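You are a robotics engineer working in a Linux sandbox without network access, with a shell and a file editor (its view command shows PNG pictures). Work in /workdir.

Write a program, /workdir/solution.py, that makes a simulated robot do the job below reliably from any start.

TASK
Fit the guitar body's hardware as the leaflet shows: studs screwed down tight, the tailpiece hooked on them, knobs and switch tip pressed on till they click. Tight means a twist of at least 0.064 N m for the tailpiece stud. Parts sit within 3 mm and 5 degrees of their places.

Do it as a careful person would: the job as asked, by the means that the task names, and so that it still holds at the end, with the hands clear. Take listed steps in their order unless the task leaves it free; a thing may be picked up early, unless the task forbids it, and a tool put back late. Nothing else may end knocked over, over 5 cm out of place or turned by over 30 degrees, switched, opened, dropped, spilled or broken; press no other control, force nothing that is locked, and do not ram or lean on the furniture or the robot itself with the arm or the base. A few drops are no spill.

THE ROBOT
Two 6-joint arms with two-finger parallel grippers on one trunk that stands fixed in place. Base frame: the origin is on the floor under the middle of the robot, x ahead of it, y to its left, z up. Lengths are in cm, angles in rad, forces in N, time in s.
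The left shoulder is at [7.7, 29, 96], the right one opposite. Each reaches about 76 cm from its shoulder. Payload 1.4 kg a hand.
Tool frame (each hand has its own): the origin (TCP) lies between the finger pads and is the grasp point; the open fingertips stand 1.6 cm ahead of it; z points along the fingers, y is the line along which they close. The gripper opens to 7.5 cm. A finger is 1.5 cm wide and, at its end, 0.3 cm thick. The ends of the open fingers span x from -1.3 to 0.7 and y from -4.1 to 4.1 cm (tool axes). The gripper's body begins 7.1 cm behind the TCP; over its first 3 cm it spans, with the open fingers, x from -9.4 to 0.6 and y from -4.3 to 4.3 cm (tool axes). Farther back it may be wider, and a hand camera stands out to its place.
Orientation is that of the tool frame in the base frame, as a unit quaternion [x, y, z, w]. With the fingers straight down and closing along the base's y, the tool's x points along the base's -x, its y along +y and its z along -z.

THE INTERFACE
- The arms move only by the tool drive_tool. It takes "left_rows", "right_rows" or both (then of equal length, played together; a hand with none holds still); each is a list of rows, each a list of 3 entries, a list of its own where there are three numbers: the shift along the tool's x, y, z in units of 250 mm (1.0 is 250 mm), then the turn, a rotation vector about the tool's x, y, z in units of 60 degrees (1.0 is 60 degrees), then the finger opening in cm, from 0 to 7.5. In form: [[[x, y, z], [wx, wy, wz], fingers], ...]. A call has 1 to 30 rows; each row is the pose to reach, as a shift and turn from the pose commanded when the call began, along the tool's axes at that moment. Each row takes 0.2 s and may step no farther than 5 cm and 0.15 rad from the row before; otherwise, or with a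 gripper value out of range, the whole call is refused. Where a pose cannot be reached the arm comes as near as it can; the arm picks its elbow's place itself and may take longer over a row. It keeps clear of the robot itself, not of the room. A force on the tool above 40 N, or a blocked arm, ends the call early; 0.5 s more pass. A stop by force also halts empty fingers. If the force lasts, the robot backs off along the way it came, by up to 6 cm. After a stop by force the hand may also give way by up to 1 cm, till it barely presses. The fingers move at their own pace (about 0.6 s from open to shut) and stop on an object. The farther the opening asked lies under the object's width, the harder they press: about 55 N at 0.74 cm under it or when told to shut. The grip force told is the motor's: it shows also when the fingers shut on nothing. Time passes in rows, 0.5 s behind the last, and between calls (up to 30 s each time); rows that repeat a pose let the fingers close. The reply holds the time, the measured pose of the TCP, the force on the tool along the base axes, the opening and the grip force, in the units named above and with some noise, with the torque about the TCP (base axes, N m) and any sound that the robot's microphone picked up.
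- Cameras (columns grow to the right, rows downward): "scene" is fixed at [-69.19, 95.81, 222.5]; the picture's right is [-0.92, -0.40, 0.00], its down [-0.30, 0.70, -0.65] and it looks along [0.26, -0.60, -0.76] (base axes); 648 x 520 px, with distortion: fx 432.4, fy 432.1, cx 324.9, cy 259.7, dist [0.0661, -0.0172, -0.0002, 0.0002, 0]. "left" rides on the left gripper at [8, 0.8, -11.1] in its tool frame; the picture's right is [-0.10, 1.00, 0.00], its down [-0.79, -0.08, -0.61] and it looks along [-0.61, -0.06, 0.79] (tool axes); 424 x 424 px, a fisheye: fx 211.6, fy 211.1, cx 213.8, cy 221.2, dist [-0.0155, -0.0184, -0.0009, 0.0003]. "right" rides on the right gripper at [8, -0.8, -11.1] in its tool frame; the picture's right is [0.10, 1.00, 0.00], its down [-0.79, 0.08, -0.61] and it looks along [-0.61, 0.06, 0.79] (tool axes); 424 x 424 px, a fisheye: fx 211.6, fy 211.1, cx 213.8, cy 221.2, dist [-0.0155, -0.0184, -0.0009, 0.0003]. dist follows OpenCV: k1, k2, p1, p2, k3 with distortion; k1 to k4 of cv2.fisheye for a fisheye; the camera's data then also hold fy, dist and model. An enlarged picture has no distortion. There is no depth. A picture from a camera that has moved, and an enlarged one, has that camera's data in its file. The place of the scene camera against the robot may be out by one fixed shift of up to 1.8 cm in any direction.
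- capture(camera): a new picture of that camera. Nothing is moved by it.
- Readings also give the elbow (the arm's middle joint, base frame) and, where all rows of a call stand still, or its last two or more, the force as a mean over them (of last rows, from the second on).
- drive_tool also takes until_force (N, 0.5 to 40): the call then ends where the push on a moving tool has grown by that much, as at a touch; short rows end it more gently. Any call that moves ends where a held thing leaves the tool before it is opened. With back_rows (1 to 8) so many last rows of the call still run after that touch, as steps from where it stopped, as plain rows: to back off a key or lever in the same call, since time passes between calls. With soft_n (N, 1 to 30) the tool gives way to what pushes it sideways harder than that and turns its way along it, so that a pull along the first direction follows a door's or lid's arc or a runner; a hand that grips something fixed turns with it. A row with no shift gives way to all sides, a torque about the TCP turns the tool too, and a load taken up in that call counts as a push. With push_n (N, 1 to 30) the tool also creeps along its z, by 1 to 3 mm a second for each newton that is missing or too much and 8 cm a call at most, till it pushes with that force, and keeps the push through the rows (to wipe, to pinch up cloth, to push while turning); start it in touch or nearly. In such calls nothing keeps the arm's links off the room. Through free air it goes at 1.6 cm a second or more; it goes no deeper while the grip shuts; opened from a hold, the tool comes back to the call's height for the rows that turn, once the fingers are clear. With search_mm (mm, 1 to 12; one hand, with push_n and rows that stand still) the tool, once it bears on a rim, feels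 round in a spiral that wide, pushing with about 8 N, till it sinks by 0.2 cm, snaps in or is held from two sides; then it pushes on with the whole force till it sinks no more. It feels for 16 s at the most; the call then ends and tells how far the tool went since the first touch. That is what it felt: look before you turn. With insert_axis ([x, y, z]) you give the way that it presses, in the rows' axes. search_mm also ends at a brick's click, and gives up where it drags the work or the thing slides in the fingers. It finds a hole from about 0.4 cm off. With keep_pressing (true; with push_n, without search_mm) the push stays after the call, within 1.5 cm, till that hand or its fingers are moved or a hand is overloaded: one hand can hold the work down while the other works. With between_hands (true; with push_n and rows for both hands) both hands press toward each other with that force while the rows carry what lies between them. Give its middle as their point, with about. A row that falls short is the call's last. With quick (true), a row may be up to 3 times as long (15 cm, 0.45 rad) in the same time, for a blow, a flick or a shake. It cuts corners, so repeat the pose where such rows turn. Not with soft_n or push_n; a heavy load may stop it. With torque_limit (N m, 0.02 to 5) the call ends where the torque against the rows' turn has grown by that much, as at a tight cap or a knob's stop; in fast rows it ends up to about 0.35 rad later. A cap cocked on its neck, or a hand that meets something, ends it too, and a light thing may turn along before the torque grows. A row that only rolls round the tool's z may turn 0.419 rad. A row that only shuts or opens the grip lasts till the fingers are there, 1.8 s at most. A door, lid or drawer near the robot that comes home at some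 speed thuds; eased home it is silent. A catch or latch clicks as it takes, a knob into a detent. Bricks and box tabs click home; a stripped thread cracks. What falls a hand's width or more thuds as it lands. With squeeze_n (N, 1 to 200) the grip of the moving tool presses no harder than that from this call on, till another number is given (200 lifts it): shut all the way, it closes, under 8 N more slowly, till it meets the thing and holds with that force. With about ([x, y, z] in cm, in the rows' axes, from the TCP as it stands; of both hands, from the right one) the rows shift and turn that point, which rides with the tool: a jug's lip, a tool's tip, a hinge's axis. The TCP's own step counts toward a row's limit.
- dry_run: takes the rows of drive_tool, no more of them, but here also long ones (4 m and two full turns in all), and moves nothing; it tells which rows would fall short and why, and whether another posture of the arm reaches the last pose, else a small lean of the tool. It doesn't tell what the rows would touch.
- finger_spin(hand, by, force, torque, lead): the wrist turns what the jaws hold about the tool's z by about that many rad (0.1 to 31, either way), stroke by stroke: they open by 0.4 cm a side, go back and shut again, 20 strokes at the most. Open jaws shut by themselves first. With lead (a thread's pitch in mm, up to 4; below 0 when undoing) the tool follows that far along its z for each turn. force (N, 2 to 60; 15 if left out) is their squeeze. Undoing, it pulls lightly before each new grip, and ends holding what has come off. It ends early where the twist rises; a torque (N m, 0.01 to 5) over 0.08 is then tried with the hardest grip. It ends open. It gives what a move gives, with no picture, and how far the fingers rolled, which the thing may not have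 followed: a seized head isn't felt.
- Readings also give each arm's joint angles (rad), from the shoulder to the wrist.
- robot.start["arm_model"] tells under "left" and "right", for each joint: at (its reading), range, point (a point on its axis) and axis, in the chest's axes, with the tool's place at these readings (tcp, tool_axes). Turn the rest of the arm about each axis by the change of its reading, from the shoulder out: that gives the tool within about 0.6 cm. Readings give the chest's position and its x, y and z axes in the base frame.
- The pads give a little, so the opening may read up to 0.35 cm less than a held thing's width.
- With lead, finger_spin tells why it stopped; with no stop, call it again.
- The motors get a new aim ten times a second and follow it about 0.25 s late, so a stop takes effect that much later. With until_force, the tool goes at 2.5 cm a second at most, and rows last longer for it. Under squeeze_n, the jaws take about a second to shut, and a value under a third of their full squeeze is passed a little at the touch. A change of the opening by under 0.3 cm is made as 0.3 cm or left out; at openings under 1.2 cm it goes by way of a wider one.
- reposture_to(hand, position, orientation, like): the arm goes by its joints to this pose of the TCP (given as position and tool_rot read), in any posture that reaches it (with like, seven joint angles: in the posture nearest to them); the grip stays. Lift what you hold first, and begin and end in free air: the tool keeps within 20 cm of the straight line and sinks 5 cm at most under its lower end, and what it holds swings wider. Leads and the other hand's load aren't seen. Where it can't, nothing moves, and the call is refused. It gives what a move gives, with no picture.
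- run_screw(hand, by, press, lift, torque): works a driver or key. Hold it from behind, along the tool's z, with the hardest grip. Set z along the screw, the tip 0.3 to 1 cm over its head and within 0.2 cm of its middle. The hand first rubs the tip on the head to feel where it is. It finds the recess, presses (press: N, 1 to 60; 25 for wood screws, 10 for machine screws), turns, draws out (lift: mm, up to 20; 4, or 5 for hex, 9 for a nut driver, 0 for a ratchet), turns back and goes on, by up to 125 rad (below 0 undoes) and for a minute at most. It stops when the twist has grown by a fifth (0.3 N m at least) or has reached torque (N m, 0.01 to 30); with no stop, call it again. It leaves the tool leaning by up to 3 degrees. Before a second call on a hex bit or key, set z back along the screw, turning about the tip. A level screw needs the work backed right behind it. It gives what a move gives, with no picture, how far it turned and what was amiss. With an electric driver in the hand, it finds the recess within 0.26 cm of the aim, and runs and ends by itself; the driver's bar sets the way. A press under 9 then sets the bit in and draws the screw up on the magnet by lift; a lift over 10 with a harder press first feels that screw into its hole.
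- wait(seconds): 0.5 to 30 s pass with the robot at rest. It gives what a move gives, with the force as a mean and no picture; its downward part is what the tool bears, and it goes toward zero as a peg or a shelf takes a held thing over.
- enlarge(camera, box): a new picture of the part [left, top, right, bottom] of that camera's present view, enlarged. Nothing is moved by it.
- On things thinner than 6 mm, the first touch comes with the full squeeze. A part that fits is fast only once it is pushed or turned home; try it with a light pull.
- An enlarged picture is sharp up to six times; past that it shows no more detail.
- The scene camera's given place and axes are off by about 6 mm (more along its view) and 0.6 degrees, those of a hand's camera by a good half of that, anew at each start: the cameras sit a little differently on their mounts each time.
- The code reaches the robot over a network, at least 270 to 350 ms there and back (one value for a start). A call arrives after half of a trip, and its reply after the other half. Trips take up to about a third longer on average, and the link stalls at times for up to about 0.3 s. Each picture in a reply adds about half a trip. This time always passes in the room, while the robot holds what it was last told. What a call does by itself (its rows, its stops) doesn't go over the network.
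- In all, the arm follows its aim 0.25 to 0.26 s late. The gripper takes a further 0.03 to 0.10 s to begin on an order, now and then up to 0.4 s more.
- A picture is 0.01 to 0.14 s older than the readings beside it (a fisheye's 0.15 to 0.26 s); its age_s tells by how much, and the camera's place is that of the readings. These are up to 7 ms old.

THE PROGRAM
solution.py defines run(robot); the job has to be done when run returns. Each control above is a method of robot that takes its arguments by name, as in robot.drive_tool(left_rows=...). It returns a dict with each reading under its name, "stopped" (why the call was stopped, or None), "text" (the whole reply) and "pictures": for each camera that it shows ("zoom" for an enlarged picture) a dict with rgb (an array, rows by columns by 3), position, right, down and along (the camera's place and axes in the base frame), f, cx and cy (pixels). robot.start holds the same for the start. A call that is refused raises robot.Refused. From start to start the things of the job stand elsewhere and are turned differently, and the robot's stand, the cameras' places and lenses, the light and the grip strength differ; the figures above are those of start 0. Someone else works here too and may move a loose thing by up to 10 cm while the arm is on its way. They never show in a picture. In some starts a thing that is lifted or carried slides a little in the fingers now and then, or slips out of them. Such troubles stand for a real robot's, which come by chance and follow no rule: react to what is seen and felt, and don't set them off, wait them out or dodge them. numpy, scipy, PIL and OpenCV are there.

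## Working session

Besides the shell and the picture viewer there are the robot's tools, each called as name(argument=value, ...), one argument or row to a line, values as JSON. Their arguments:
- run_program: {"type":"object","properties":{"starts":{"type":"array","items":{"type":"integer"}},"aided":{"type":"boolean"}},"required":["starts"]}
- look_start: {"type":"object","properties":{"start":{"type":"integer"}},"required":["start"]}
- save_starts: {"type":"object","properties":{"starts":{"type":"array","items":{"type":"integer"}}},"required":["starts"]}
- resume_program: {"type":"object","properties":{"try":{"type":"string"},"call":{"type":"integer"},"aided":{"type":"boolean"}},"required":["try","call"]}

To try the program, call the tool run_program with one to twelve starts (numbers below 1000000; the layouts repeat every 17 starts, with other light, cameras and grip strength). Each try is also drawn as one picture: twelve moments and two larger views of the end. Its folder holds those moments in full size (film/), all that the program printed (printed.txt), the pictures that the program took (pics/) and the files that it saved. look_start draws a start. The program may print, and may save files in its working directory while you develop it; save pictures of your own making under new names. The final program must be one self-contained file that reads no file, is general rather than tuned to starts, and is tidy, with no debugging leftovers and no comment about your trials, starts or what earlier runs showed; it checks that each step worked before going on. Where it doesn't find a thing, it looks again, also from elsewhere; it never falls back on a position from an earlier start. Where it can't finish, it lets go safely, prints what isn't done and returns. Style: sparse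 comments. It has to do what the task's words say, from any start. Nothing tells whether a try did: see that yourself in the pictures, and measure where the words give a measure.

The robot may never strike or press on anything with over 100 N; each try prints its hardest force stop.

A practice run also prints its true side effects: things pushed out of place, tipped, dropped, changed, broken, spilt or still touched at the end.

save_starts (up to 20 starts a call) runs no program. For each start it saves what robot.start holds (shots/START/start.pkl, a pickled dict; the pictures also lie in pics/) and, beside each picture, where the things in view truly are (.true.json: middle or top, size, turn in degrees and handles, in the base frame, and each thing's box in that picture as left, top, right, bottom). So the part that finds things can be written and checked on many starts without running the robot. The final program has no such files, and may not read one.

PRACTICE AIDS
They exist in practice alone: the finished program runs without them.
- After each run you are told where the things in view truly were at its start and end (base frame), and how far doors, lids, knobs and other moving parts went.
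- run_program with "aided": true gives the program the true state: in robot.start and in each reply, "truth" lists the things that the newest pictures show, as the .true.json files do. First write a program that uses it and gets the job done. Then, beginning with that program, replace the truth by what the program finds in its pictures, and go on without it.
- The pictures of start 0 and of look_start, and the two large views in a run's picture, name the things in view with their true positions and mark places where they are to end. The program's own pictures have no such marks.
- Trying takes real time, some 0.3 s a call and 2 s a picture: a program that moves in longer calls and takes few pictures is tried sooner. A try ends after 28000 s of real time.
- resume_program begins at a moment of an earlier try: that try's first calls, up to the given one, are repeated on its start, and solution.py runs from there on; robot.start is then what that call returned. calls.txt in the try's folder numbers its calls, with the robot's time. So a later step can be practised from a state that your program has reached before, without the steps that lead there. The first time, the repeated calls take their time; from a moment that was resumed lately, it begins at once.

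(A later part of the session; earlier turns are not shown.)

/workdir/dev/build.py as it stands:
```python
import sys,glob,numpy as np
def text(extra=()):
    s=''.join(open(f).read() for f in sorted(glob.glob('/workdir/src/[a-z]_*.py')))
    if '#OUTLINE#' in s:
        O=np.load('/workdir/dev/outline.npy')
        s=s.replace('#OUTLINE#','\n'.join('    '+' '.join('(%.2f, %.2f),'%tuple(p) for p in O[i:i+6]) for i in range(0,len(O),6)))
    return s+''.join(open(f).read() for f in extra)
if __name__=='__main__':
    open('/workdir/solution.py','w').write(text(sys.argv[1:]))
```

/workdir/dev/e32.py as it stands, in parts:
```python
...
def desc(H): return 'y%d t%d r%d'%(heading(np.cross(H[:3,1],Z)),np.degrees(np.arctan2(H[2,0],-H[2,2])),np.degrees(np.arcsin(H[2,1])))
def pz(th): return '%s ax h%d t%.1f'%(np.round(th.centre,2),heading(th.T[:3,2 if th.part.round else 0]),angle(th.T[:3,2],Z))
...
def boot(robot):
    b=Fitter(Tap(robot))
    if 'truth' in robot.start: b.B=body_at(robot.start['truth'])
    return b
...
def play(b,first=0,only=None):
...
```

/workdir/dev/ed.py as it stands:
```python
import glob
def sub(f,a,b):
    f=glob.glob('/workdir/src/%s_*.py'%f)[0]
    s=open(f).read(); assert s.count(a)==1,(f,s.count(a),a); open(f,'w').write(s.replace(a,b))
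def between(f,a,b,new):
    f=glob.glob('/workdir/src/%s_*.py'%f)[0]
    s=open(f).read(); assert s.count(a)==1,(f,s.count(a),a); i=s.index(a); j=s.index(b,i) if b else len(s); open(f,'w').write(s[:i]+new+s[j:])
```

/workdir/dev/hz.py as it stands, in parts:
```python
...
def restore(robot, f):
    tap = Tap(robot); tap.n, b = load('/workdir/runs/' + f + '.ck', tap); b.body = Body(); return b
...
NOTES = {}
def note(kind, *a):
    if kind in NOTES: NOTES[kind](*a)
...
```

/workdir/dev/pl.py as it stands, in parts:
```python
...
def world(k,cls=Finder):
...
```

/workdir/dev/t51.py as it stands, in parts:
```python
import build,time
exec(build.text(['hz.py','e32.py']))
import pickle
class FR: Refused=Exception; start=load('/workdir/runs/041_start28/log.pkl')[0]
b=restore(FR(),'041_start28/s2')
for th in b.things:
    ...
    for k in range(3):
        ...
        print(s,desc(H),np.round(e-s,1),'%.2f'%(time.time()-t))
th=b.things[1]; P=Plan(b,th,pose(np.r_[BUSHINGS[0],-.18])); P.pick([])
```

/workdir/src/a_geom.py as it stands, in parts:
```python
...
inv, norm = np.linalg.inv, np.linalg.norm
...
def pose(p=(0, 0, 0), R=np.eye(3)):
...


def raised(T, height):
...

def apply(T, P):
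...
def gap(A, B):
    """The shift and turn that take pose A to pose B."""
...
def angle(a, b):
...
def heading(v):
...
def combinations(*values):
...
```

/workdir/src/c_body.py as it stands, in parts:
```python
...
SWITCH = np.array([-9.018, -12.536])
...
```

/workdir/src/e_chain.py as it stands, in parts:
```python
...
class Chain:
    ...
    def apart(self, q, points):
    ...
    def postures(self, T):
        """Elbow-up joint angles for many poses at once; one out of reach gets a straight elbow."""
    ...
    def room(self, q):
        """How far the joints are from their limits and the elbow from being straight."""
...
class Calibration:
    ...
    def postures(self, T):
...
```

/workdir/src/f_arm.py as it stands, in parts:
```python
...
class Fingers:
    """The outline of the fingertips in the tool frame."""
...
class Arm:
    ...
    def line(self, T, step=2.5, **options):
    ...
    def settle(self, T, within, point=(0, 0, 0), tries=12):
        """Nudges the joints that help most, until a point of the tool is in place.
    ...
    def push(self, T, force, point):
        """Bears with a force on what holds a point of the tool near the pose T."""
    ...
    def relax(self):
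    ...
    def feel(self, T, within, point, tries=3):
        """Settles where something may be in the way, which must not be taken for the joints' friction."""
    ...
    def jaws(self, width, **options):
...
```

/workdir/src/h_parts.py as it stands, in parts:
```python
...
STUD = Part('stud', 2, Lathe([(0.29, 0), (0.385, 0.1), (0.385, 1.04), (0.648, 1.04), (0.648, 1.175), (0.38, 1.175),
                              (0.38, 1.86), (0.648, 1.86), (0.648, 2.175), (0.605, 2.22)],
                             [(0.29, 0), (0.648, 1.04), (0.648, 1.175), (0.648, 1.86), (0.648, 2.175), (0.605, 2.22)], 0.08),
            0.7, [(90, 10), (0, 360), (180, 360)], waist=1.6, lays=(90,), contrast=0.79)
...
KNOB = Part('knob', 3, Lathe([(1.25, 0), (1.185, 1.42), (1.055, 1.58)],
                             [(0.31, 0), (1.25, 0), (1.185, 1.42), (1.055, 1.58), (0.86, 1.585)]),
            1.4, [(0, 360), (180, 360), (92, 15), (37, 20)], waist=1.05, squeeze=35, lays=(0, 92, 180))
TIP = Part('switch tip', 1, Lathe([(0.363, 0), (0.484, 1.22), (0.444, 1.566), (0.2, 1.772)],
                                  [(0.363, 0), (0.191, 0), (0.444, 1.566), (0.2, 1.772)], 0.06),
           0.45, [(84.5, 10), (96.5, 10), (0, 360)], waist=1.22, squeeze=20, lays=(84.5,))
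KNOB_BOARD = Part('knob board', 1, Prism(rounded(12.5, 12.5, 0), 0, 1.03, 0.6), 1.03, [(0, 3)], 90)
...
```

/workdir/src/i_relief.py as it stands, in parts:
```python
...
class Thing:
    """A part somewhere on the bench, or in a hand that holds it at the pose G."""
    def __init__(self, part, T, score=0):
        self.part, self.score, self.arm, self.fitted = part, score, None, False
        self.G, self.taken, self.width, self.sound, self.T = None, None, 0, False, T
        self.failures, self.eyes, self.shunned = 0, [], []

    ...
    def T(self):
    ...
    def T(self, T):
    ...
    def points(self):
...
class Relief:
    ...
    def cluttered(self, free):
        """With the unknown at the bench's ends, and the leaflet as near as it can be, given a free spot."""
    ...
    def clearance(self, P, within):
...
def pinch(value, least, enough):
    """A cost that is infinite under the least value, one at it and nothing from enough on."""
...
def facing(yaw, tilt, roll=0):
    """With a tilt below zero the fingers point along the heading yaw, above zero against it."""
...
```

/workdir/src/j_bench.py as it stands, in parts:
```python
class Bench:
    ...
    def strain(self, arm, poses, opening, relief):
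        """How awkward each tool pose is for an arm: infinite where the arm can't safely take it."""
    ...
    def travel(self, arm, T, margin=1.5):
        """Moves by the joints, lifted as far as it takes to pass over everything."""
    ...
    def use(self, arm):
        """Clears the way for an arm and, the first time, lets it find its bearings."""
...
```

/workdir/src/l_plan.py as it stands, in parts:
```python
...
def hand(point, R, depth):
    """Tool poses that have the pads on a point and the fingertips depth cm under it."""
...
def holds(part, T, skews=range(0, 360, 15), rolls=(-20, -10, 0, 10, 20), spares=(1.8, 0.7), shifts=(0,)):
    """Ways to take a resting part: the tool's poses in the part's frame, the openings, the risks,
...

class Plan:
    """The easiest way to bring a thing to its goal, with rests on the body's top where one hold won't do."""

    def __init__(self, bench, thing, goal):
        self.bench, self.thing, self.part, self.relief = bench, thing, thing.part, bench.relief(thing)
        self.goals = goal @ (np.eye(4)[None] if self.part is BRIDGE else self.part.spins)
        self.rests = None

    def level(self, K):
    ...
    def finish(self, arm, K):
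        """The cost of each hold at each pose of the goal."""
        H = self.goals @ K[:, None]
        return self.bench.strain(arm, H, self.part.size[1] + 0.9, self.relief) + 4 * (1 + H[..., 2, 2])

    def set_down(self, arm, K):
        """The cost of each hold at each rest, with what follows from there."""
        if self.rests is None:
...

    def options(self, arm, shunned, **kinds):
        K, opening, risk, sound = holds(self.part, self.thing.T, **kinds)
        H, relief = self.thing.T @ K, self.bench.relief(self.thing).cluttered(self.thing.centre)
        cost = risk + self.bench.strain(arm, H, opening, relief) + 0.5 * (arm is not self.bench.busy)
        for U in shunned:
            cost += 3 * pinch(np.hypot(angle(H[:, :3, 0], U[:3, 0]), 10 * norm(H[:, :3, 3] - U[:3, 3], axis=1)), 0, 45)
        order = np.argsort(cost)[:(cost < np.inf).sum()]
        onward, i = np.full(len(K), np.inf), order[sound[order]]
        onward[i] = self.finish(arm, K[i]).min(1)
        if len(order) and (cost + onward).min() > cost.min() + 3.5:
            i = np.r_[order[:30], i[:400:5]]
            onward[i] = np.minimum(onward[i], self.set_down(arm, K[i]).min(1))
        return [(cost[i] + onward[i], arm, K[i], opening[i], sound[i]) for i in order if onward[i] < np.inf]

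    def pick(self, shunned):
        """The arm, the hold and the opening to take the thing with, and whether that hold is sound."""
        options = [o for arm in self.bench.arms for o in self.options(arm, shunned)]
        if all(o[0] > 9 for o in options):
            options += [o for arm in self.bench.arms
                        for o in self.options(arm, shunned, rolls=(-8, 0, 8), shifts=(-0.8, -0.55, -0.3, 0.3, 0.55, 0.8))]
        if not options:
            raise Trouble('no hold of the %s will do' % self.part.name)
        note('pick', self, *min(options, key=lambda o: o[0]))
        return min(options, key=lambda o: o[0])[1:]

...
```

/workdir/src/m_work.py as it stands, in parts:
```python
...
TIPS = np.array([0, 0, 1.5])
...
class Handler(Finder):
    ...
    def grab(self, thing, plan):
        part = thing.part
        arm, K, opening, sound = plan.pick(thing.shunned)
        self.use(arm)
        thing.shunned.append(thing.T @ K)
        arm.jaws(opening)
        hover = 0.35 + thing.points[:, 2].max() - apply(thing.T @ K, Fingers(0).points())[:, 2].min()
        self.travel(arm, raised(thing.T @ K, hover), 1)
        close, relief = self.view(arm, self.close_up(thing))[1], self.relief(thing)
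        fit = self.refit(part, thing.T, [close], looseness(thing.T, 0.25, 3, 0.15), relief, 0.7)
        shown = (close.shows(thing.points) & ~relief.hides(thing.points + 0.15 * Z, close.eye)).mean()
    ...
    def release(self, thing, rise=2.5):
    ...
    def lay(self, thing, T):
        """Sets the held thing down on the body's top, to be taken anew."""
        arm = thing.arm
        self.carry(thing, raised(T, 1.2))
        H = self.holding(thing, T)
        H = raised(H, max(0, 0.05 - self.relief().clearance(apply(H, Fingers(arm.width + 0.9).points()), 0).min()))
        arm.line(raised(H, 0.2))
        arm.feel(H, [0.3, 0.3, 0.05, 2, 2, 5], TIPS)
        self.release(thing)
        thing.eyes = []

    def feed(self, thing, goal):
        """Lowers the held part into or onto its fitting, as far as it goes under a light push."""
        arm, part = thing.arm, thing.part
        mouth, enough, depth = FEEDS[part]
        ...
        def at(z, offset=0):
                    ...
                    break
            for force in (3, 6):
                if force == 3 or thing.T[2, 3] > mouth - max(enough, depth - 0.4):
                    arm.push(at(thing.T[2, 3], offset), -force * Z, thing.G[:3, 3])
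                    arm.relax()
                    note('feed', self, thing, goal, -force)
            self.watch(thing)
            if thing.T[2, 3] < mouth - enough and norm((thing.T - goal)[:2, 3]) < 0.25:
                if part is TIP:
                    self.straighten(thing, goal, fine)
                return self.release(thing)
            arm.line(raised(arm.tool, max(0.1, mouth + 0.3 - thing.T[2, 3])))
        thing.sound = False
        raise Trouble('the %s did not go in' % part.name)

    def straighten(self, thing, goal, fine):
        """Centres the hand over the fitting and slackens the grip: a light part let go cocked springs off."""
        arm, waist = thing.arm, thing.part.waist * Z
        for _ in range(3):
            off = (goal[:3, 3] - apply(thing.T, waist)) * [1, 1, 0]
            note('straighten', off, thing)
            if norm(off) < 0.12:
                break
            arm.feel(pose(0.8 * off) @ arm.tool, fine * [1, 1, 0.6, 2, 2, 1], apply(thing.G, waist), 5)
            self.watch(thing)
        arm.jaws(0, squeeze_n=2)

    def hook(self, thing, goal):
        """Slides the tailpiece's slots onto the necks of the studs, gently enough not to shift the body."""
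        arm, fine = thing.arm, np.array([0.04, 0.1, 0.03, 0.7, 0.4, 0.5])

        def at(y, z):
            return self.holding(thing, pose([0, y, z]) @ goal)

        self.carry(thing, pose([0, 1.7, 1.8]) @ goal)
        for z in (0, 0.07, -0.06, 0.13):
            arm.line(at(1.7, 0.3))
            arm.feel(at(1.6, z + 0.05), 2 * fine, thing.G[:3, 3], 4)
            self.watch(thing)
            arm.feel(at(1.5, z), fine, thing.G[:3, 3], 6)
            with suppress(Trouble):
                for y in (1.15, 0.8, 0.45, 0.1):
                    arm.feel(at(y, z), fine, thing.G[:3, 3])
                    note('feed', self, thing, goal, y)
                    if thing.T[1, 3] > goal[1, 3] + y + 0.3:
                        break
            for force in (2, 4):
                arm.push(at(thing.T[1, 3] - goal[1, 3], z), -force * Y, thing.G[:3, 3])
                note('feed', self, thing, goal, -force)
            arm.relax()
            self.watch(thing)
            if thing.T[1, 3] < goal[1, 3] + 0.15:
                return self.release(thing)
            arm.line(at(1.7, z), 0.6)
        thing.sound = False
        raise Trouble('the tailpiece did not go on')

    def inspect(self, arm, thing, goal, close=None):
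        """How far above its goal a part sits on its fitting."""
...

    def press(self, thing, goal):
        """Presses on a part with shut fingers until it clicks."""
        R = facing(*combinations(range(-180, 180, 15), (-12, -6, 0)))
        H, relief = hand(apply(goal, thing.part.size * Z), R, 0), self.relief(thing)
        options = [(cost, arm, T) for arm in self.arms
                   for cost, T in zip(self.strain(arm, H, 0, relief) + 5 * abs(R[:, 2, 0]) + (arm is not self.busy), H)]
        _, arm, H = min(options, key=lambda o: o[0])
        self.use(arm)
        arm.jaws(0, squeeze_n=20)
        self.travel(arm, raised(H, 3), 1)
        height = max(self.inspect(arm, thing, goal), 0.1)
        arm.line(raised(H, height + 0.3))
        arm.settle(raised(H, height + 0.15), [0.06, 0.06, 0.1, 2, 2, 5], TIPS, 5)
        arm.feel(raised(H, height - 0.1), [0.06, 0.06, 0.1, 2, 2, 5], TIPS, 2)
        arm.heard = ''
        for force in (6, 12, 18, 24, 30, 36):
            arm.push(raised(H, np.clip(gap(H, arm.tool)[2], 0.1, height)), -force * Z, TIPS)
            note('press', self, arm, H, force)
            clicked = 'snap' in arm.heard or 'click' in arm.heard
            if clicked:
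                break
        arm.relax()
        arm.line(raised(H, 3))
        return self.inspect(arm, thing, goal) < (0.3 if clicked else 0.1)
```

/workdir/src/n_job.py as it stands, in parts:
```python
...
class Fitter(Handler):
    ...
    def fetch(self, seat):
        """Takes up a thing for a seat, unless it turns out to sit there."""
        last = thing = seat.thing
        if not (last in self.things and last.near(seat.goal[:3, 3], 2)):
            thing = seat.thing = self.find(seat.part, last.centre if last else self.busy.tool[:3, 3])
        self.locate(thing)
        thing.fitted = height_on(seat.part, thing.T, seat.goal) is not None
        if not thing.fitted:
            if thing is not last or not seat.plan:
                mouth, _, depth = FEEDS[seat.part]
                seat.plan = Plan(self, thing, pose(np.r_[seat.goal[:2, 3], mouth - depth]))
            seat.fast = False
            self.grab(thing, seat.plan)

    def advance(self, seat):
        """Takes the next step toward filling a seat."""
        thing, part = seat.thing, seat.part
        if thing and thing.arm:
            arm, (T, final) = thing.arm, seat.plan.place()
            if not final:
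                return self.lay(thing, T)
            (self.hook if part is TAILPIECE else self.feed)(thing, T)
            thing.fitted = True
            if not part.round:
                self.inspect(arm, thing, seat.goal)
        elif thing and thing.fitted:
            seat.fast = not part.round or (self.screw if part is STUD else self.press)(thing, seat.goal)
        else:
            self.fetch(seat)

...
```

View /workdir/dev/m.png

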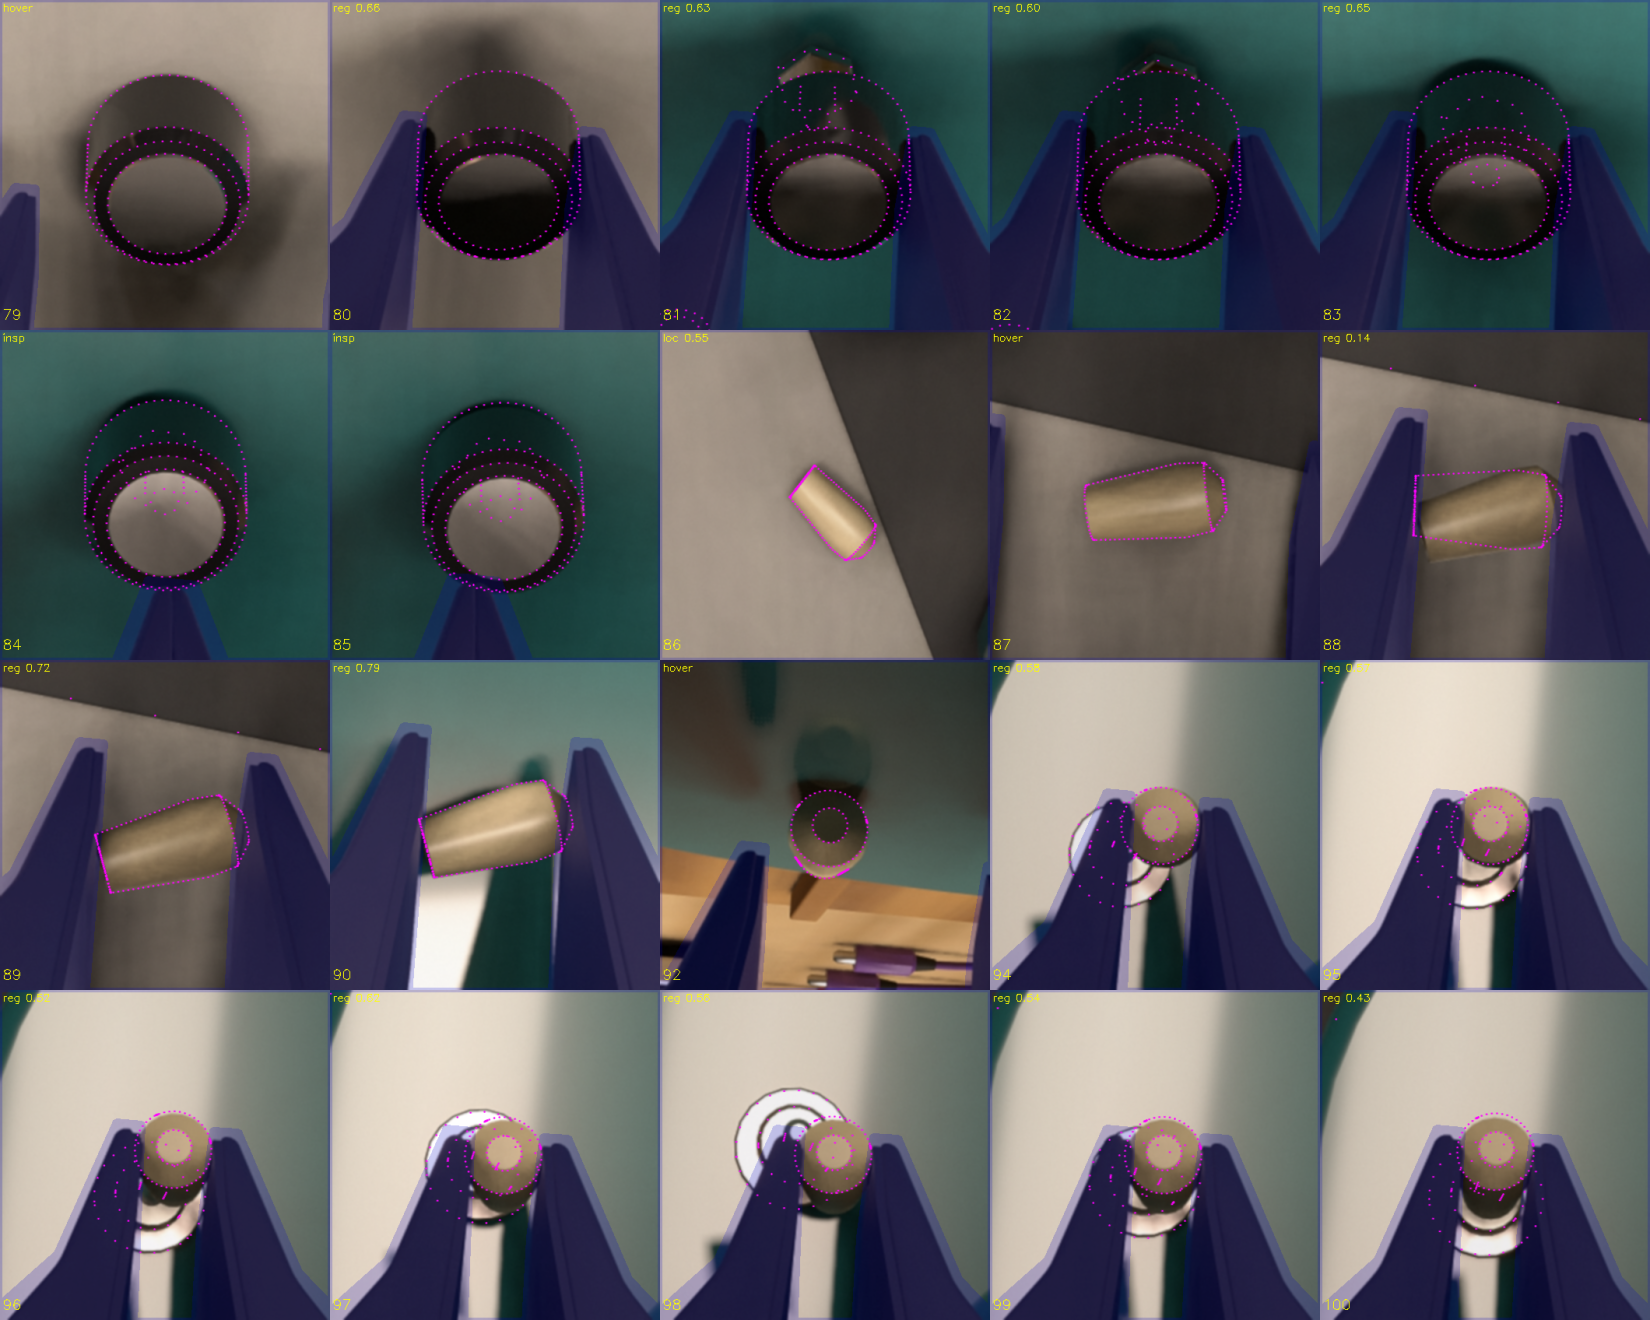

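```bash
cd /workdir/dev; grep -B6 "#1278" ../runs/044_start52/log.txt | cut -c1-100; cat > p44.py <<'E'
from ed import *
sub('h',"0.45, [(84.5, 10), (96.5, 10), (0, 360)], waist=1.22, squeeze=20, lays=(84.5,))","0.45, [(84.5, 10), (96.5, 10), (0, 360)], waist=1.22, squeeze=25, lays=(84.5, 0))")
sub('l',"""        H = self.goals @ K[:, None]
        return self.bench.strain(arm, H, self.part.size[1] + 0.9, self.relief) + 4 * (1 + H[..., 2, 2])
""","""        H = self.goals @ K[:, None]
        slant = 1 + H[..., 2, 2]
        cost = self.bench.strain(arm, H, self.part.size[1] + 0.9, self.relief) + 4 * slant
        return np.where((self.part is TIP) & (slant > 0.03), np.inf, cost)
""")
sub('l','''        """The cost of each hold at each pose of the goal."""''','''        """The cost of each hold at each pose of the goal. The tip's lean shows only if it is held from above."""''')
sub('m',"""        arm.feel(H, [0.3, 0.3, 0.05, 2, 2, 5], TIPS)
        self.release(thing)
""","""        arm.feel(H, [0.3, 0.3, 0.05, 2, 2, 5], TIPS)
        if thing.part is TIP and T[2, 2] > 0.97:
            arm.push(arm.tool, -3 * Z, thing.G[:3, 3])
            arm.relax()
        note('lay', self, thing)
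        self.release(thing)
""")
sub('m',"""                if part is TIP:
                    self.straighten(thing, goal, fine)
                return self.release(thing)
""","""                if part in (KNOB, TIP):
                    self.click(arm, thing, at(thing.T[2, 3]), thing.G[:3, 3], 25)
                return self.release(thing)
""")
between('m',"    def straighten(self","    def hook(self",'''    def click(self, arm, thing, H, point, most):
        """Bears down harder and harder from the pose H, until the thing is heard to snap on."""
        arm.heard = ''
        with suppress(Trouble):
            for force in range(7, most + 1, 6):
                arm.push(raised(H, np.clip(gap(H, arm.tool)[2], -0.6, 0)), -force * Z, point)
                note('press', self, arm, H, force)
                if 'snap' in arm.heard:
                    break
        arm.relax()
        thing.clicked |= 'snap' in arm.heard

''')
between('m',"    def press(self",None,'''    def press(self, thing, goal):
        """Presses on a part with shut fingers until it clicks."""
        R = facing(*combinations(range(-180, 180, 15), (-12, -6, 0)))
        H, relief, options = hand(apply(goal, thing.part.size * Z), R, 0), self.relief(thing), []
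        for arm in self.arms:
            cost = self.strain(arm, H, 0, relief) + 5 * abs(R[:, 2, 0]) + (arm is not self.busy) + shunning(H, thing.shunned)
            cost += 4 * pinch(arm.chain.apart(arm.cal.postures(H), Fingers(0).points()), 0, 9)
            options.append((cost.min(), arm, H[cost.argmin()]))
        _, arm, H = min(options, key=lambda o: o[0])
        self.use(arm)
        thing.shunned.append(H)
        arm.jaws(0, squeeze_n=20)
        self.travel(arm, raised(H, 3), 1)
        height = max(self.inspect(arm, thing, goal), 0.1)
        arm.line(raised(H, height + 0.3))
        arm.settle(raised(H, height + 0.15), [0.06, 0.06, 0.1, 2, 2, 5], TIPS, 5)
        arm.feel(raised(H, height - 0.1), [0.06, 0.06, 0.1, 2, 2, 5], TIPS, 2)
        self.click(arm, thing, raised(H, height), TIPS, 37)
        arm.line(raised(H, 3))
        return self.inspect(arm, thing, goal) < (0.3 if thing.clicked else 0.05)


''')
sub('l',"""        cost = risk + self.bench.strain(arm, H, opening, relief) + 0.5 * (arm is not self.bench.busy)
        for U in shunned:
            cost += 3 * pinch(np.hypot(angle(H[:, :3, 0], U[:3, 0]), 10 * norm(H[:, :3, 3] - U[:3, 3], axis=1)), 0, 45)
""","""        cost = risk + self.bench.strain(arm, H, opening, relief) + 0.5 * (arm is not self.bench.busy)
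        cost += shunning(H, self.thing.shunned)
""")
sub('l',"class Plan:",'''def shunning(H, failed):
    """A cost for tool poses that are like some that have failed."""
    return sum(3 * pinch(np.hypot(angle(H[:, :3, 0], U[:3, 0]), 10 * norm(H[:, :3, 3] - U[:3, 3], axis=1)), 0, 45)
               for U in failed)


class Plan:''')
sub('l',"def options(self, arm, shunned, **kinds):","def options(self, arm, **kinds):")
sub('l',"def pick(self, shunned):","def pick(self):")
sub('l',"self.options(arm, shunned)]","self.options(arm)]")
sub('l',"self.options(arm, shunned, rolls","self.options(arm, rolls")
sub('m',"plan.pick(thing.shunned)","plan.pick()")
sub('i',"        self.failures, self.eyes, self.shunned = 0, [], []","        self.clicked, self.failures, self.eyes, self.shunned = False, 0, [], []")
sub('n',"""            thing.fitted = True
            if not part.round:
                self.inspect(arm, thing, seat.goal)
        elif thing and thing.fitted:
            seat.fast = not part.round or (self.screw if part is STUD else self.press)(thing, seat.goal)
""","""            thing.fitted = True
            if thing.clicked or not part.round:
                seat.fast = self.inspect(arm, thing, seat.goal) < 0.3
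        elif thing and thing.fitted:
            seat.fast = not part.round or (self.screw if part is STUD else self.press)(thing, seat.goal)
""")
sub('n',"            seat.fast = False\n","            seat.fast = thing.clicked = False\n")
E
python3 p44.py; sed -i 's/P.pick(\[\])/P.pick()/' pl.py t51.py
cat >> e32.py <<'E'
NOTES['lay']=lambda b,th: print('  lay',pz(th),desc(th.arm.tool))
Thing.clicked=False
E
sed -i 's/^GOALS=\(.*\)$/GOALS=\1\nif os.environ.get("TIP"): GOALS=GOALS[-1:]/' pl.py
TIP=1 python3 pl.py 0 1 2 3 4 5 6 7 8 9 10 11 12 13 14 15 16 2>&1 | grep -v ==
```

```text
   feed -3.00 [ 0.08 -0.11  0.31 -0.86  0.41 -0.  ] z 1.66 [ 4. -1.  0.] #1258
   feed -6.00 [ 0.08 -0.07  0.2  -0.35  0.33  0.  ] z 1.55 [1. 1. 0.] #1260
  regard 0.80 w0.82 [ 0.    0.    0.   -0.02  0.01 -0.01] true-est [-0.05 -0.   -0.19] y62 t4 #1262
   straighten [-0.07  0.01 -0.  ] z 1.51
  inspect 0.82 [-0.02  0.01  0.62 -2.55 -2.81 -0.  ] true-est [0.09 0.03 0.04] y62 t4 #1269 t2321
   press 6 [ 0.04 -0.05  0.3 ] [ 4. -6. 10.] 
   #1278 heard: snap
ch tip (-9,-30) [r 8.0 y-41 t-42 r0 o2.7 s] ->(-7,10) y80 t-42 r0 [l 4.1 y-100 t-39 r0 o2.7 s] ->(0,14) y99 t45 r0 [l 0.9 y-125 t12 r0 o2.7 s] ->G y-165 t12 r0
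ch tip (6,-21) [r 9.4 y-65 t14 r0 o3.6 ] ->(0,7) y148 t0 r0 [r 3.0 y59 t-45 r0 o2.7 s] ->(-7,7) y-40 t39 r0 [r 0.0 y-40 t-3 r0 o2.7 s] ->G y15 t-2 r0
ch tip (17,-24) [r 7.1 y-99 t0 r0 o2.7 s] ->(-7,7) y59 t0 r0 [r 2.9 y59 t-45 r0 o2.7 s] ->(-7,7) y-40 t39 r0 [r 0.0 y4 t-3 r0 o2.7 s] ->G y-75 t-2 r0
ch tip (2,-37) [r 7.7 y35 t-39 r0 o2.7 s] ->(7,7) y100 t-39 r0 [l 3.3 y-80 t-38 r0 o2.7 s] ->(-4,14) y99 t45 r0 [l 0.0 y-50 t-3 r0 o2.7 s] ->G y29 t-3 r0
ch tip (-10,-22) [l 6.5 y-170 t-3 r0 o1.6 s] ->(-7,7) y-120 t-3 r0 [l 2.8 y59 t-38 r0 o2.7 s] ->(-4,14) y99 t45 r0 [l 0.0 y-65 t-3 r0 o2.7 s] ->G y29 t-2 r0
ch tip (-12,-42) [r 9.9 y29 t12 r0 o2.7 s] ->(-7,7) y-60 t12 r0 [l 3.3 y-59 t-39 r0 o2.7 s] ->(0,14) y99 t45 r0 [l 0.0 y-50 t-3 r0 o2.7 s] ->G y29 t-3 r0
ch tip (-2,-46) [r 5.5 y-63 t-41 r0 o2.7 s] ->(-7,-7) y160 t42 r0 [r 0.0 y145 t-3 r0 o2.7 s] ->G y15 t-3 r0
ch tip (-14,-20) [l 3.6 y-48 t-39 r0 o2.7 s] ->(-4,14) y99 t45 r0 [l 0.9 y-80 t12 r0 o2.7 s] ->G y-165 t12 r0
ch tip (-12,-38) [r 12.5 y-97 t-3 r0 o2.5 ] ->(0,7) y150 t0 r0 [r 3.0 y59 t-45 r0 o2.7 s] ->(-7,7) y-40 t39 r0 [r 0.0 y-6 t-3 r0 o2.7 s] ->G y-75 t-3 r0
ch tip (2,-38) [r 4.0 y40 t-38 r0 o2.7 s] ->(-7,-7) y160 t45 r0 [r 0.0 y145 t-3 r0 o2.7 s] ->G y15 t-3 r0
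ch tip (-16,-31) [l 7.2 y43 t21 r0 o2.7 s] ->(-7,10) y-60 t21 r0 [l 2.8 y-59 t-38 r0 o2.7 s] ->(0,14) y99 t45 r0 [l 0.0 y-110 t-3 r0 o2.7 s] ->G y29 t-3 r0
ch tip (-10,-37) [r 9.2 y99 t-24 r0 o3.1 ] ->(-7,7) y65 t-23 r1 [l 3.3 y-100 t-38 r0 o2.7 s] ->(-3,14) y99 t45 r0 [l 0.0 y-78 t-3 r0 o2.7 s] ->G y29 t-3 r0
ch tip (25,-36) !!! no hold of the switch tip will do
ch tip (-10,-40) [r 8.1 y89 t-39 r0 o2.7 s] ->(7,-10) y-60 t45 r0 [r 0.0 y-59 t-3 r0 o2.7 s] ->G y15 t-3 r0
ch tip (-16,-31) [r 8.6 y-31 t2 r0 o2.7 s] ->(-7,7) y120 t3 r0 [r 3.3 y119 t-48 r0 o2.7 s] ->(-7,10) y-60 t36 r0 [r 0.2 y-59 t6 r0 o2.7 s] ->G y15 t6 r0
ch tip (8,-35) [r 7.1 y65 t-39 r0 o2.7 s] ->(-7,7) y80 t-39 r0 [l 3.3 y-100 t-38 r0 o2.7 s] ->(-4,14) y99 t45 r0 [l 0.0 y-50 t-3 r0 o2.7 s] ->G y29 t-3 r0
ch tip (3,-26) [r 7.9 y21 t-48 r0 o1.6 s] ->(-7,7) y-40 t36 r0 [r 0.1 y-40 t-3 r0 o2.7 s] ->G y14 t-2 r0
```

```bash
cd /workdir/dev; cat > t55.py <<'E'
from pl import *
b=world(12); th=[t for t in b.things if t.part is TIP][0]; A=b.right; print(th.centre,heading(th.T[:3,2]))
P=Plan(b,th,pose(np.r_[SWITCH,1.35]))
K,o,risk,sound=holds(TIP,th.T); H=th.T@K
rel=b.relief(th).cluttered(th.centre)
q=A.cal.postures(H); room=np.minimum(A.chain.room(q),A.chain.room(A.cal.postures(raised(H,2.5)))+.02)
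st=b.strain(A,H,o,rel); i=np.argsort(-room)[:14]
for j in i: print(desc(H[j]),'o%.1f'%o[j],'risk %.1f'%risk[j],'room %.2f'%room[j],np.round(q[j],2),st[j])
i=np.argsort(st+risk)[:8]; sd=P.set_down(A,K[i]).min(1)
for j,s in zip(i,sd): print(desc(H[j]),'o%.1f'%o[j],'risk %.1f'%risk[j],'room %.2f'%room[j],st[j],s)
E
python3 t55.py
```

```text
[ 24.6   -35.55   -3.959] -35.83390542804486
y24 t-51 r-20 o3.7 risk 8.4 room 0.22 [-0.04  1.27  0.99 -0.04  1.42 -0.55] inf
y24 t-51 r-20 o2.6 risk 9.1 room 0.22 [-0.04  1.27  0.99 -0.04  1.42 -0.55] inf
y-20 t-50 r20 o2.2 risk 6.1 room 0.20 [-0.07  1.28  0.95 -0.03  1.59  0.45] inf
y-20 t-50 r20 o3.3 risk 5.4 room 0.20 [-0.07  1.28  0.95 -0.03  1.59  0.45] inf
y-35 t-50 r20 o2.9 risk 3.9 room 0.19 [-0.01  1.29  0.93  0.01  1.85  0.65] inf
y-35 t-50 r20 o1.8 risk 4.6 room 0.19 [-0.01  1.29  0.93  0.01  1.85  0.65] inf
y9 t-50 r-20 o2.7 risk 9.1 room 0.18 [ 0.01  1.3   0.91 -0.01  1.67 -0.36] inf
y9 t-50 r-20 o3.8 risk 8.4 room 0.18 [ 0.01  1.3   0.91 -0.01  1.67 -0.36] inf
y39 t-51 r-20 o3.8 risk 6.9 room 0.18 [-0.1   1.3   0.9   0.07  1.17 -0.76] inf
y39 t-51 r-20 o2.7 risk 7.6 room 0.18 [-0.1   1.3   0.9   0.07  1.17 -0.76] inf
y24 t-48 r-20 o3.7 risk 8.3 room 0.18 [-0.03  1.29  0.9   0.06  1.45 -0.55] inf
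y24 t-48 r-20 o2.6 risk 9.0 room 0.18 [-0.03  1.29  0.9   0.06  1.45 -0.55] inf
y-35 t-48 r20 o2.9 risk 3.8 room 0.16 [-0.02  1.32  0.85  0.11  1.81  0.65] inf
y-35 t-48 r20 o1.8 risk 4.5 room 0.16 [-0.02  1.32  0.85  0.11  1.81  0.65] inf
y-35 t-50 r-20 o2.9 risk 3.9 room -0.08 inf 7.381883819821455
y-35 t-50 r-20 o1.8 risk 4.6 room -0.08 inf 7.381883819821455
y-35 t-50 r-10 o2.8 risk 1.4 room -0.08 inf 7.333532332118872
y-35 t-50 r-10 o1.7 risk 2.1 room -0.08 inf 7.333532332118872
y-35 t-51 r0 o2.7 risk 0.6 room -0.08 inf 7.320655327672169
y-35 t-51 r0 o1.6 risk 1.3 room -0.08 inf 7.320655327672169
y-35 t-50 r10 o2.8 risk 1.4 room 0.09 inf 7.340970561988197
y-35 t-50 r10 o1.7 risk 2.1 room 0.09 inf 7.340970561988197
```

```bash
cd /workdir/dev; cat > t55.py <<'E'
from pl import *
b=world(12); th=[t for t in b.things if t.part is TIP][0]; A=b.right; print(th.centre,heading(th.T[:3,2]))
K,o,risk,sound=holds(TIP,th.T,rolls=(-10,-5,0,5,10),spares=(.7,)); H=th.T@K
rel=b.relief(th).cluttered(th.centre)
q=A.cal.postures(H); room=np.minimum(A.chain.room(q),A.chain.room(A.cal.postures(raised(H,2.5)))+.02)
st=b.strain(A,H,o,rel); i=np.argsort(-room)[:24]
pts=Fingers(0).points(); back=norm(pts-1.7*Z,axis=1)
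for j in i:
    P=apply(H[j],Fingers(o[j]).points()); c=rel.clearance(P,.7)/back; k=np.where(back>5.5,c,9).argmin()
    print(desc(H[j]),'o%.1f'%o[j],'risk %.1f'%risk[j],'room %.2f'%room[j],np.round(q[j,2],2),st[j],'body %.3f'%c[k],pts[k],'tips %.2f'%rel.clearance(P[back<5.5],.1).min())
E
python3 t55.py
```

```text
[ 24.6   -35.55   -3.959] -35.83390542804486
y9 t-50 r-10 o2.8 risk 6.6 room 0.16 0.85 inf body -0.074 [  9.8   2.5 -11.8] tips -0.18
y-20 t-51 r10 o2.1 risk 3.6 room 0.15 0.83 inf body -0.074 [  9.8  -2.5 -11.8] tips -0.11
y24 t-51 r-10 o2.5 risk 6.6 room 0.15 0.82 inf body -0.116 [  9.8   2.5 -11.8] tips -0.15
y-5 t-50 r10 o2.6 risk 5.1 room 0.15 0.82 inf body -0.062 [  9.8   -1.25 -11.8 ] tips -0.16
y-5 t-51 r4 o2.6 risk 4.5 room 0.14 0.81 inf body -0.054 [  9.8   -1.25 -11.8 ] tips -0.02
y9 t-51 r-5 o2.9 risk 6.0 room 0.14 0.8 inf body -0.083 [  9.8   -1.25 -11.8 ] tips -0.03
y-5 t-51 r0 o2.5 risk 4.3 room 0.14 0.79 inf body -0.048 [  9.8   0.  -11.8] tips 0.12
y-5 t-51 r-5 o2.5 risk 4.5 room 0.13 0.77 inf body -0.060 [  9.8   2.5 -11.8] tips -0.01
y-20 t-51 r5 o2.1 risk 3.0 room 0.12 0.76 inf body -0.060 [  9.8  -2.5 -11.8] tips 0.00
y-5 t-50 r-10 o2.4 risk 5.1 room 0.12 0.75 inf body -0.093 [-9.4    3.938 -7.1  ] tips -0.14
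y9 t-51 r0 o2.9 risk 5.8 room 0.12 0.75 inf body -0.089 [  9.8   -1.25 -11.8 ] tips 0.12
y24 t-51 r-5 o2.5 risk 6.0 room 0.10 0.7 inf body -0.102 [  9.8   2.5 -11.8] tips -0.02
y9 t-48 r-10 o2.8 risk 6.5 room 0.10 0.7 inf body -0.025 [  9.8   2.5 -11.8] tips -0.18
y-20 t-48 r10 o2.1 risk 3.5 room 0.10 0.69 inf body -0.025 [  9.8  -2.5 -11.8] tips -0.11
y9 t-51 r5 o3.0 risk 6.0 room 0.10 0.69 inf body -0.102 [  9.8  -2.5 -11.8] tips -0.04
y24 t-48 r-10 o2.5 risk 6.5 room 0.09 0.69 inf body -0.066 [  9.8   2.5 -11.8] tips -0.15
y-35 t-50 r10 o1.7 risk 2.1 room 0.09 0.68 inf body -0.097 [-1.275  4.5   -7.1  ] tips -0.08
y-20 t-51 r0 o2.0 risk 2.8 room 0.08 0.66 inf body -0.085 [-5.025  4.5   -7.1  ] tips 0.12
y-5 t-48 r10 o2.6 risk 5.0 room 0.08 0.65 inf body -0.012 [  9.8   -1.25 -11.8 ] tips -0.16
y-5 t-48 r4 o2.6 risk 4.4 room 0.08 0.64 inf body -0.004 [  9.8   -1.25 -11.8 ] tips -0.02
y9 t-48 r-5 o2.9 risk 5.9 room 0.07 0.64 inf body -0.033 [  9.8   -1.25 -11.8 ] tips -0.03
y-5 t-48 r0 o2.5 risk 4.2 room 0.07 0.62 inf body 0.003 [  9.8   2.5 -11.8] tips 0.12
y9 t-50 r10 o3.0 risk 6.6 room 0.06 0.61 inf body -0.116 [  9.8  -2.5 -11.8] tips -0.19
y-5 t-48 r-5 o2.5 risk 4.4 room 0.06 0.59 inf body -0.126 [-8.775  4.5   -7.1  ] tips -0.01
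```

```bash
cd /workdir/dev; MIN=7 python3 pl.py 12 8 0 5 13 2>&1; cat > e34.py <<'E'
@guarded
def run(robot):
    b=restore(robot,'044_start52/s8'); b.troubles=0
    play(b,8)
E
cd ..; python3 dev/build.py dev/hz.py dev/e32.py dev/e34.py
```

```text
stud   (-0,38) [l 7.5 y61 t-21 r0 o4.0 ] ->(-7,7) y-50 t0 r0 [l 1.4 y40 t-51 r0 o3.1 s] ->G y65 t38 r0
ch tip (25,-36) [r 12.7 y-5 t-51 r0 o3.6 ] ->(-7,-4) y-30 t-49 r-2 [r 3.6 y119 t-42 r0 o2.7 s] ->(-7,-4) y160 t42 r0 [r 0.0 y141 t-6 r0 o2.7 s] ->G y15 t-6 r0
== layout 12 1122111213
ch tip (-12,-38) [r 12.6 y-97 t-3 r0 o2.5 ] ->(7,4) y90 t0 r0 [r 3.4 y0 t-41 r0 o2.7 s] ->(7,-10) y-100 t42 r0 [r 0.0 y83 t-3 r0 o2.7 s] ->G y15 t-3 r0
== layout 8 1121111113
stud   (-2,21) [l 8.9 y-93 t-39 r0 o4.3 ] ->(-7,7) y40 t-38 r0 [l 1.4 y-80 t-51 r0 o3.1 s] ->G y74 t38 r0
== layout 0 1122111112
ch tip (-12,-42) [r 8.0 y29 t3 r0 o2.7 s] ->(-7,-4) y120 t3 r0 [r 3.5 y119 t-45 r0 o2.7 s] ->(7,-10) y-80 t39 r0 [r 0.2 y-64 t3 r0 o2.7 s] ->G y15 t2 r0
== layout 5 1122111113
knob   (-16,-32) [r 8.3 y0 t33 r0 o4.3 s] ->(-7,-3) y80 t-55 r0 [l 2.3 y-100 t-50 r0 o4.3 s] ->G y75 t40 r0
ch tip (-10,-40) [r 7.6 y89 t-39 r0 o2.7 s] ->(7,-10) y-60 t45 r0 [r 0.0 y-59 t-3 r0 o2.7 s] ->G y15 t-3 r0
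== layout 13 1112111212
```

```bash
cd /workdir/dev; cat > e34.py <<'E'
@guarded
def run(robot):
    play(boot(robot),0,(7,9))
E
cd ..; python3 dev/build.py dev/hz.py dev/e32.py dev/e34.py
```

```text
(no output)
```

run_program(
  starts=[59,64],
  aided=true,
)

```text
start 59: the program ran to its end; ended at 512 s after 252 calls; force stops 0; side effects: none; picture: runs/045_start59/film.png
truly, at the start (base frame, cm): soapbar pickup middle [45.9, -30.0, 75.1], turned -84.0 degrees; soapbar pickup middle [50.0, -41.5, 75.1], turned -29.0 degrees; tailpiece middle [45.1, 18.0, 77.0], turned -90.0 degrees; bridge middle [45.1, 23.3, 76.9], turned -90.0 degrees; tailpiece stud middle [21.1, 20.1, 74.6], turned 104.0 degrees; tailpiece stud middle [46.4, 30.1, 74.6], turned 26.0 degrees; control knob middle [30.1, -41.8, 75.8], turned 125.0 degrees; control knob middle [25.6, -47.7, 74.8], turned 162.0 degrees; control knob middle [36.5, -39.9, 74.8], turned -110.0 degrees; switch tip middle [22.9, -45.0, 74.4], turned 82.0 degrees; purple power plug middle [33.5, 43.5, 74.6], turned -90.0 degrees; purple power lead middle [23.7, 47.5, 74.3]; purple power plug middle [33.5, 51.5, 74.6], turned -90.0 degrees; knob board middle [23.7, -37.6, 74.8], turned -83.0 degrees; guitar body middle [34.5, -7.0, 77.3], turned -90.0 degrees; parts board middle [38.6, 20.8, 75.1], turned -90.0 degrees
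truly, at the end (base frame, cm): soapbar pickup middle [45.9, -30.0, 75.1], turned -84.0 degrees; soapbar pickup middle [50.0, -41.5, 75.1], turned -29.0 degrees; tailpiece middle [45.1, 18.0, 77.0], turned -90.0 degrees; bridge middle [45.1, 23.3, 76.9], turned -90.0 degrees; tailpiece stud middle [21.1, 20.1, 74.6], turned 104.0 degrees; tailpiece stud middle [46.4, 30.1, 74.6], turned 26.0 degrees; control knob middle [30.1, -41.8, 75.8], turned 125.0 degrees; control knob middle [23.3, 0.4, 79.5], turned -122.0 degrees; control knob middle [36.5, -39.9, 74.8], turned -110.0 degrees; switch tip middle [25.5, -19.5, 80.1], turned 84.0 degrees; purple power lead middle [23.7, 47.5, 74.3]; purple power plug middle [33.5, 51.5, 74.6], turned -90.0 degrees; purple power plug middle [33.5, 43.5, 74.6], turned -90.0 degrees; knob board middle [23.7, -37.6, 74.8], turned -83.0 degrees; bass ukulele neck middle [24.0, -74.5, 75.4], turned -90.0 degrees; pedalboard middle [46.9, 70.0, 78.1], turned -90.0 degrees
undone [] real 474

start 64: the program ran to its end; ended at 0 s after 0 calls; force stops 0; side effects: none; picture: runs/045_start64/film.png
truly, at the start (base frame, cm): soapbar pickup middle [52.6, 2.6, 75.1], turned 179.0 degrees; soapbar pickup middle [47.6, -14.6, 75.1], turned 106.0 degrees; tailpiece middle [40.7, 38.2, 77.0], turned -88.0 degrees; bridge middle [40.5, 43.5, 76.9], turned -88.0 degrees; tailpiece stud middle [21.3, 50.4, 74.6], turned -8.0 degrees; control knob middle [35.7, -23.6, 75.8], turned 49.0 degrees; control knob middle [18.9, -18.8, 74.8], turned 164.0 degrees; control knob middle [52.2, -25.3, 74.8], turned -4.0 degrees; switch tip middle [24.4, -26.7, 74.4], turned -166.0 degrees; bass ukulele neck middle [24.0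, -54.5, 75.4], turned -90.0 degrees; parts board middle [34.1, 40.8, 75.1], turned -88.0 degrees; purple power plug middle [33.5, 63.5, 74.6], turned -90.0 degrees; knob board middle [29.5, -18.4, 74.8], turned -82.0 degrees; purple power lead middle [23.7, 67.5, 74.3]; purple power plug middle [33.5, 71.5, 74.6], turned -90.0 degrees; orange patch plug middle [33.6, 78.5, 74.7], turned -90.0 degrees
truly, at the end (base frame, cm): soapbar pickup middle [52.6, 2.6, 75.1], turned 179.0 degrees; soapbar pickup middle [47.6, -14.6, 75.1], turned 106.0 degrees; tailpiece middle [40.7, 38.2, 77.0], turned -88.0 degrees; bridge middle [40.5, 43.5, 76.9], turned -88.0 degrees; tailpiece stud middle [21.3, 50.4, 74.6], turned -8.0 degrees; control knob middle [35.7, -23.6, 75.8], turned 49.0 degrees; control knob middle [18.9, -18.8, 74.8], turned 164.0 degrees; control knob middle [52.2, -25.3, 74.8], turned -4.0 degrees; switch tip middle [24.4, -26.7, 74.4], turned -166.0 degrees; bass ukulele neck middle [24.0, -54.5, 75.4], turned -90.0 degrees; parts board middle [34.1, 40.8, 75.1], turned -88.0 degrees; purple power plug middle [33.5, 63.5, 74.6], turned -90.0 degrees; knob board middle [29.5, -18.4, 74.8], turned -82.0 degrees; purple power lead middle [23.7, 67.5, 74.3]; purple power plug middle [33.5, 71.5, 74.6], turned -90.0 degrees; orange patch plug middle [33.6, 78.5, 74.7], turned -90.0 degrees
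Traceback (most recent call last):
IndexError: list index out of range
```

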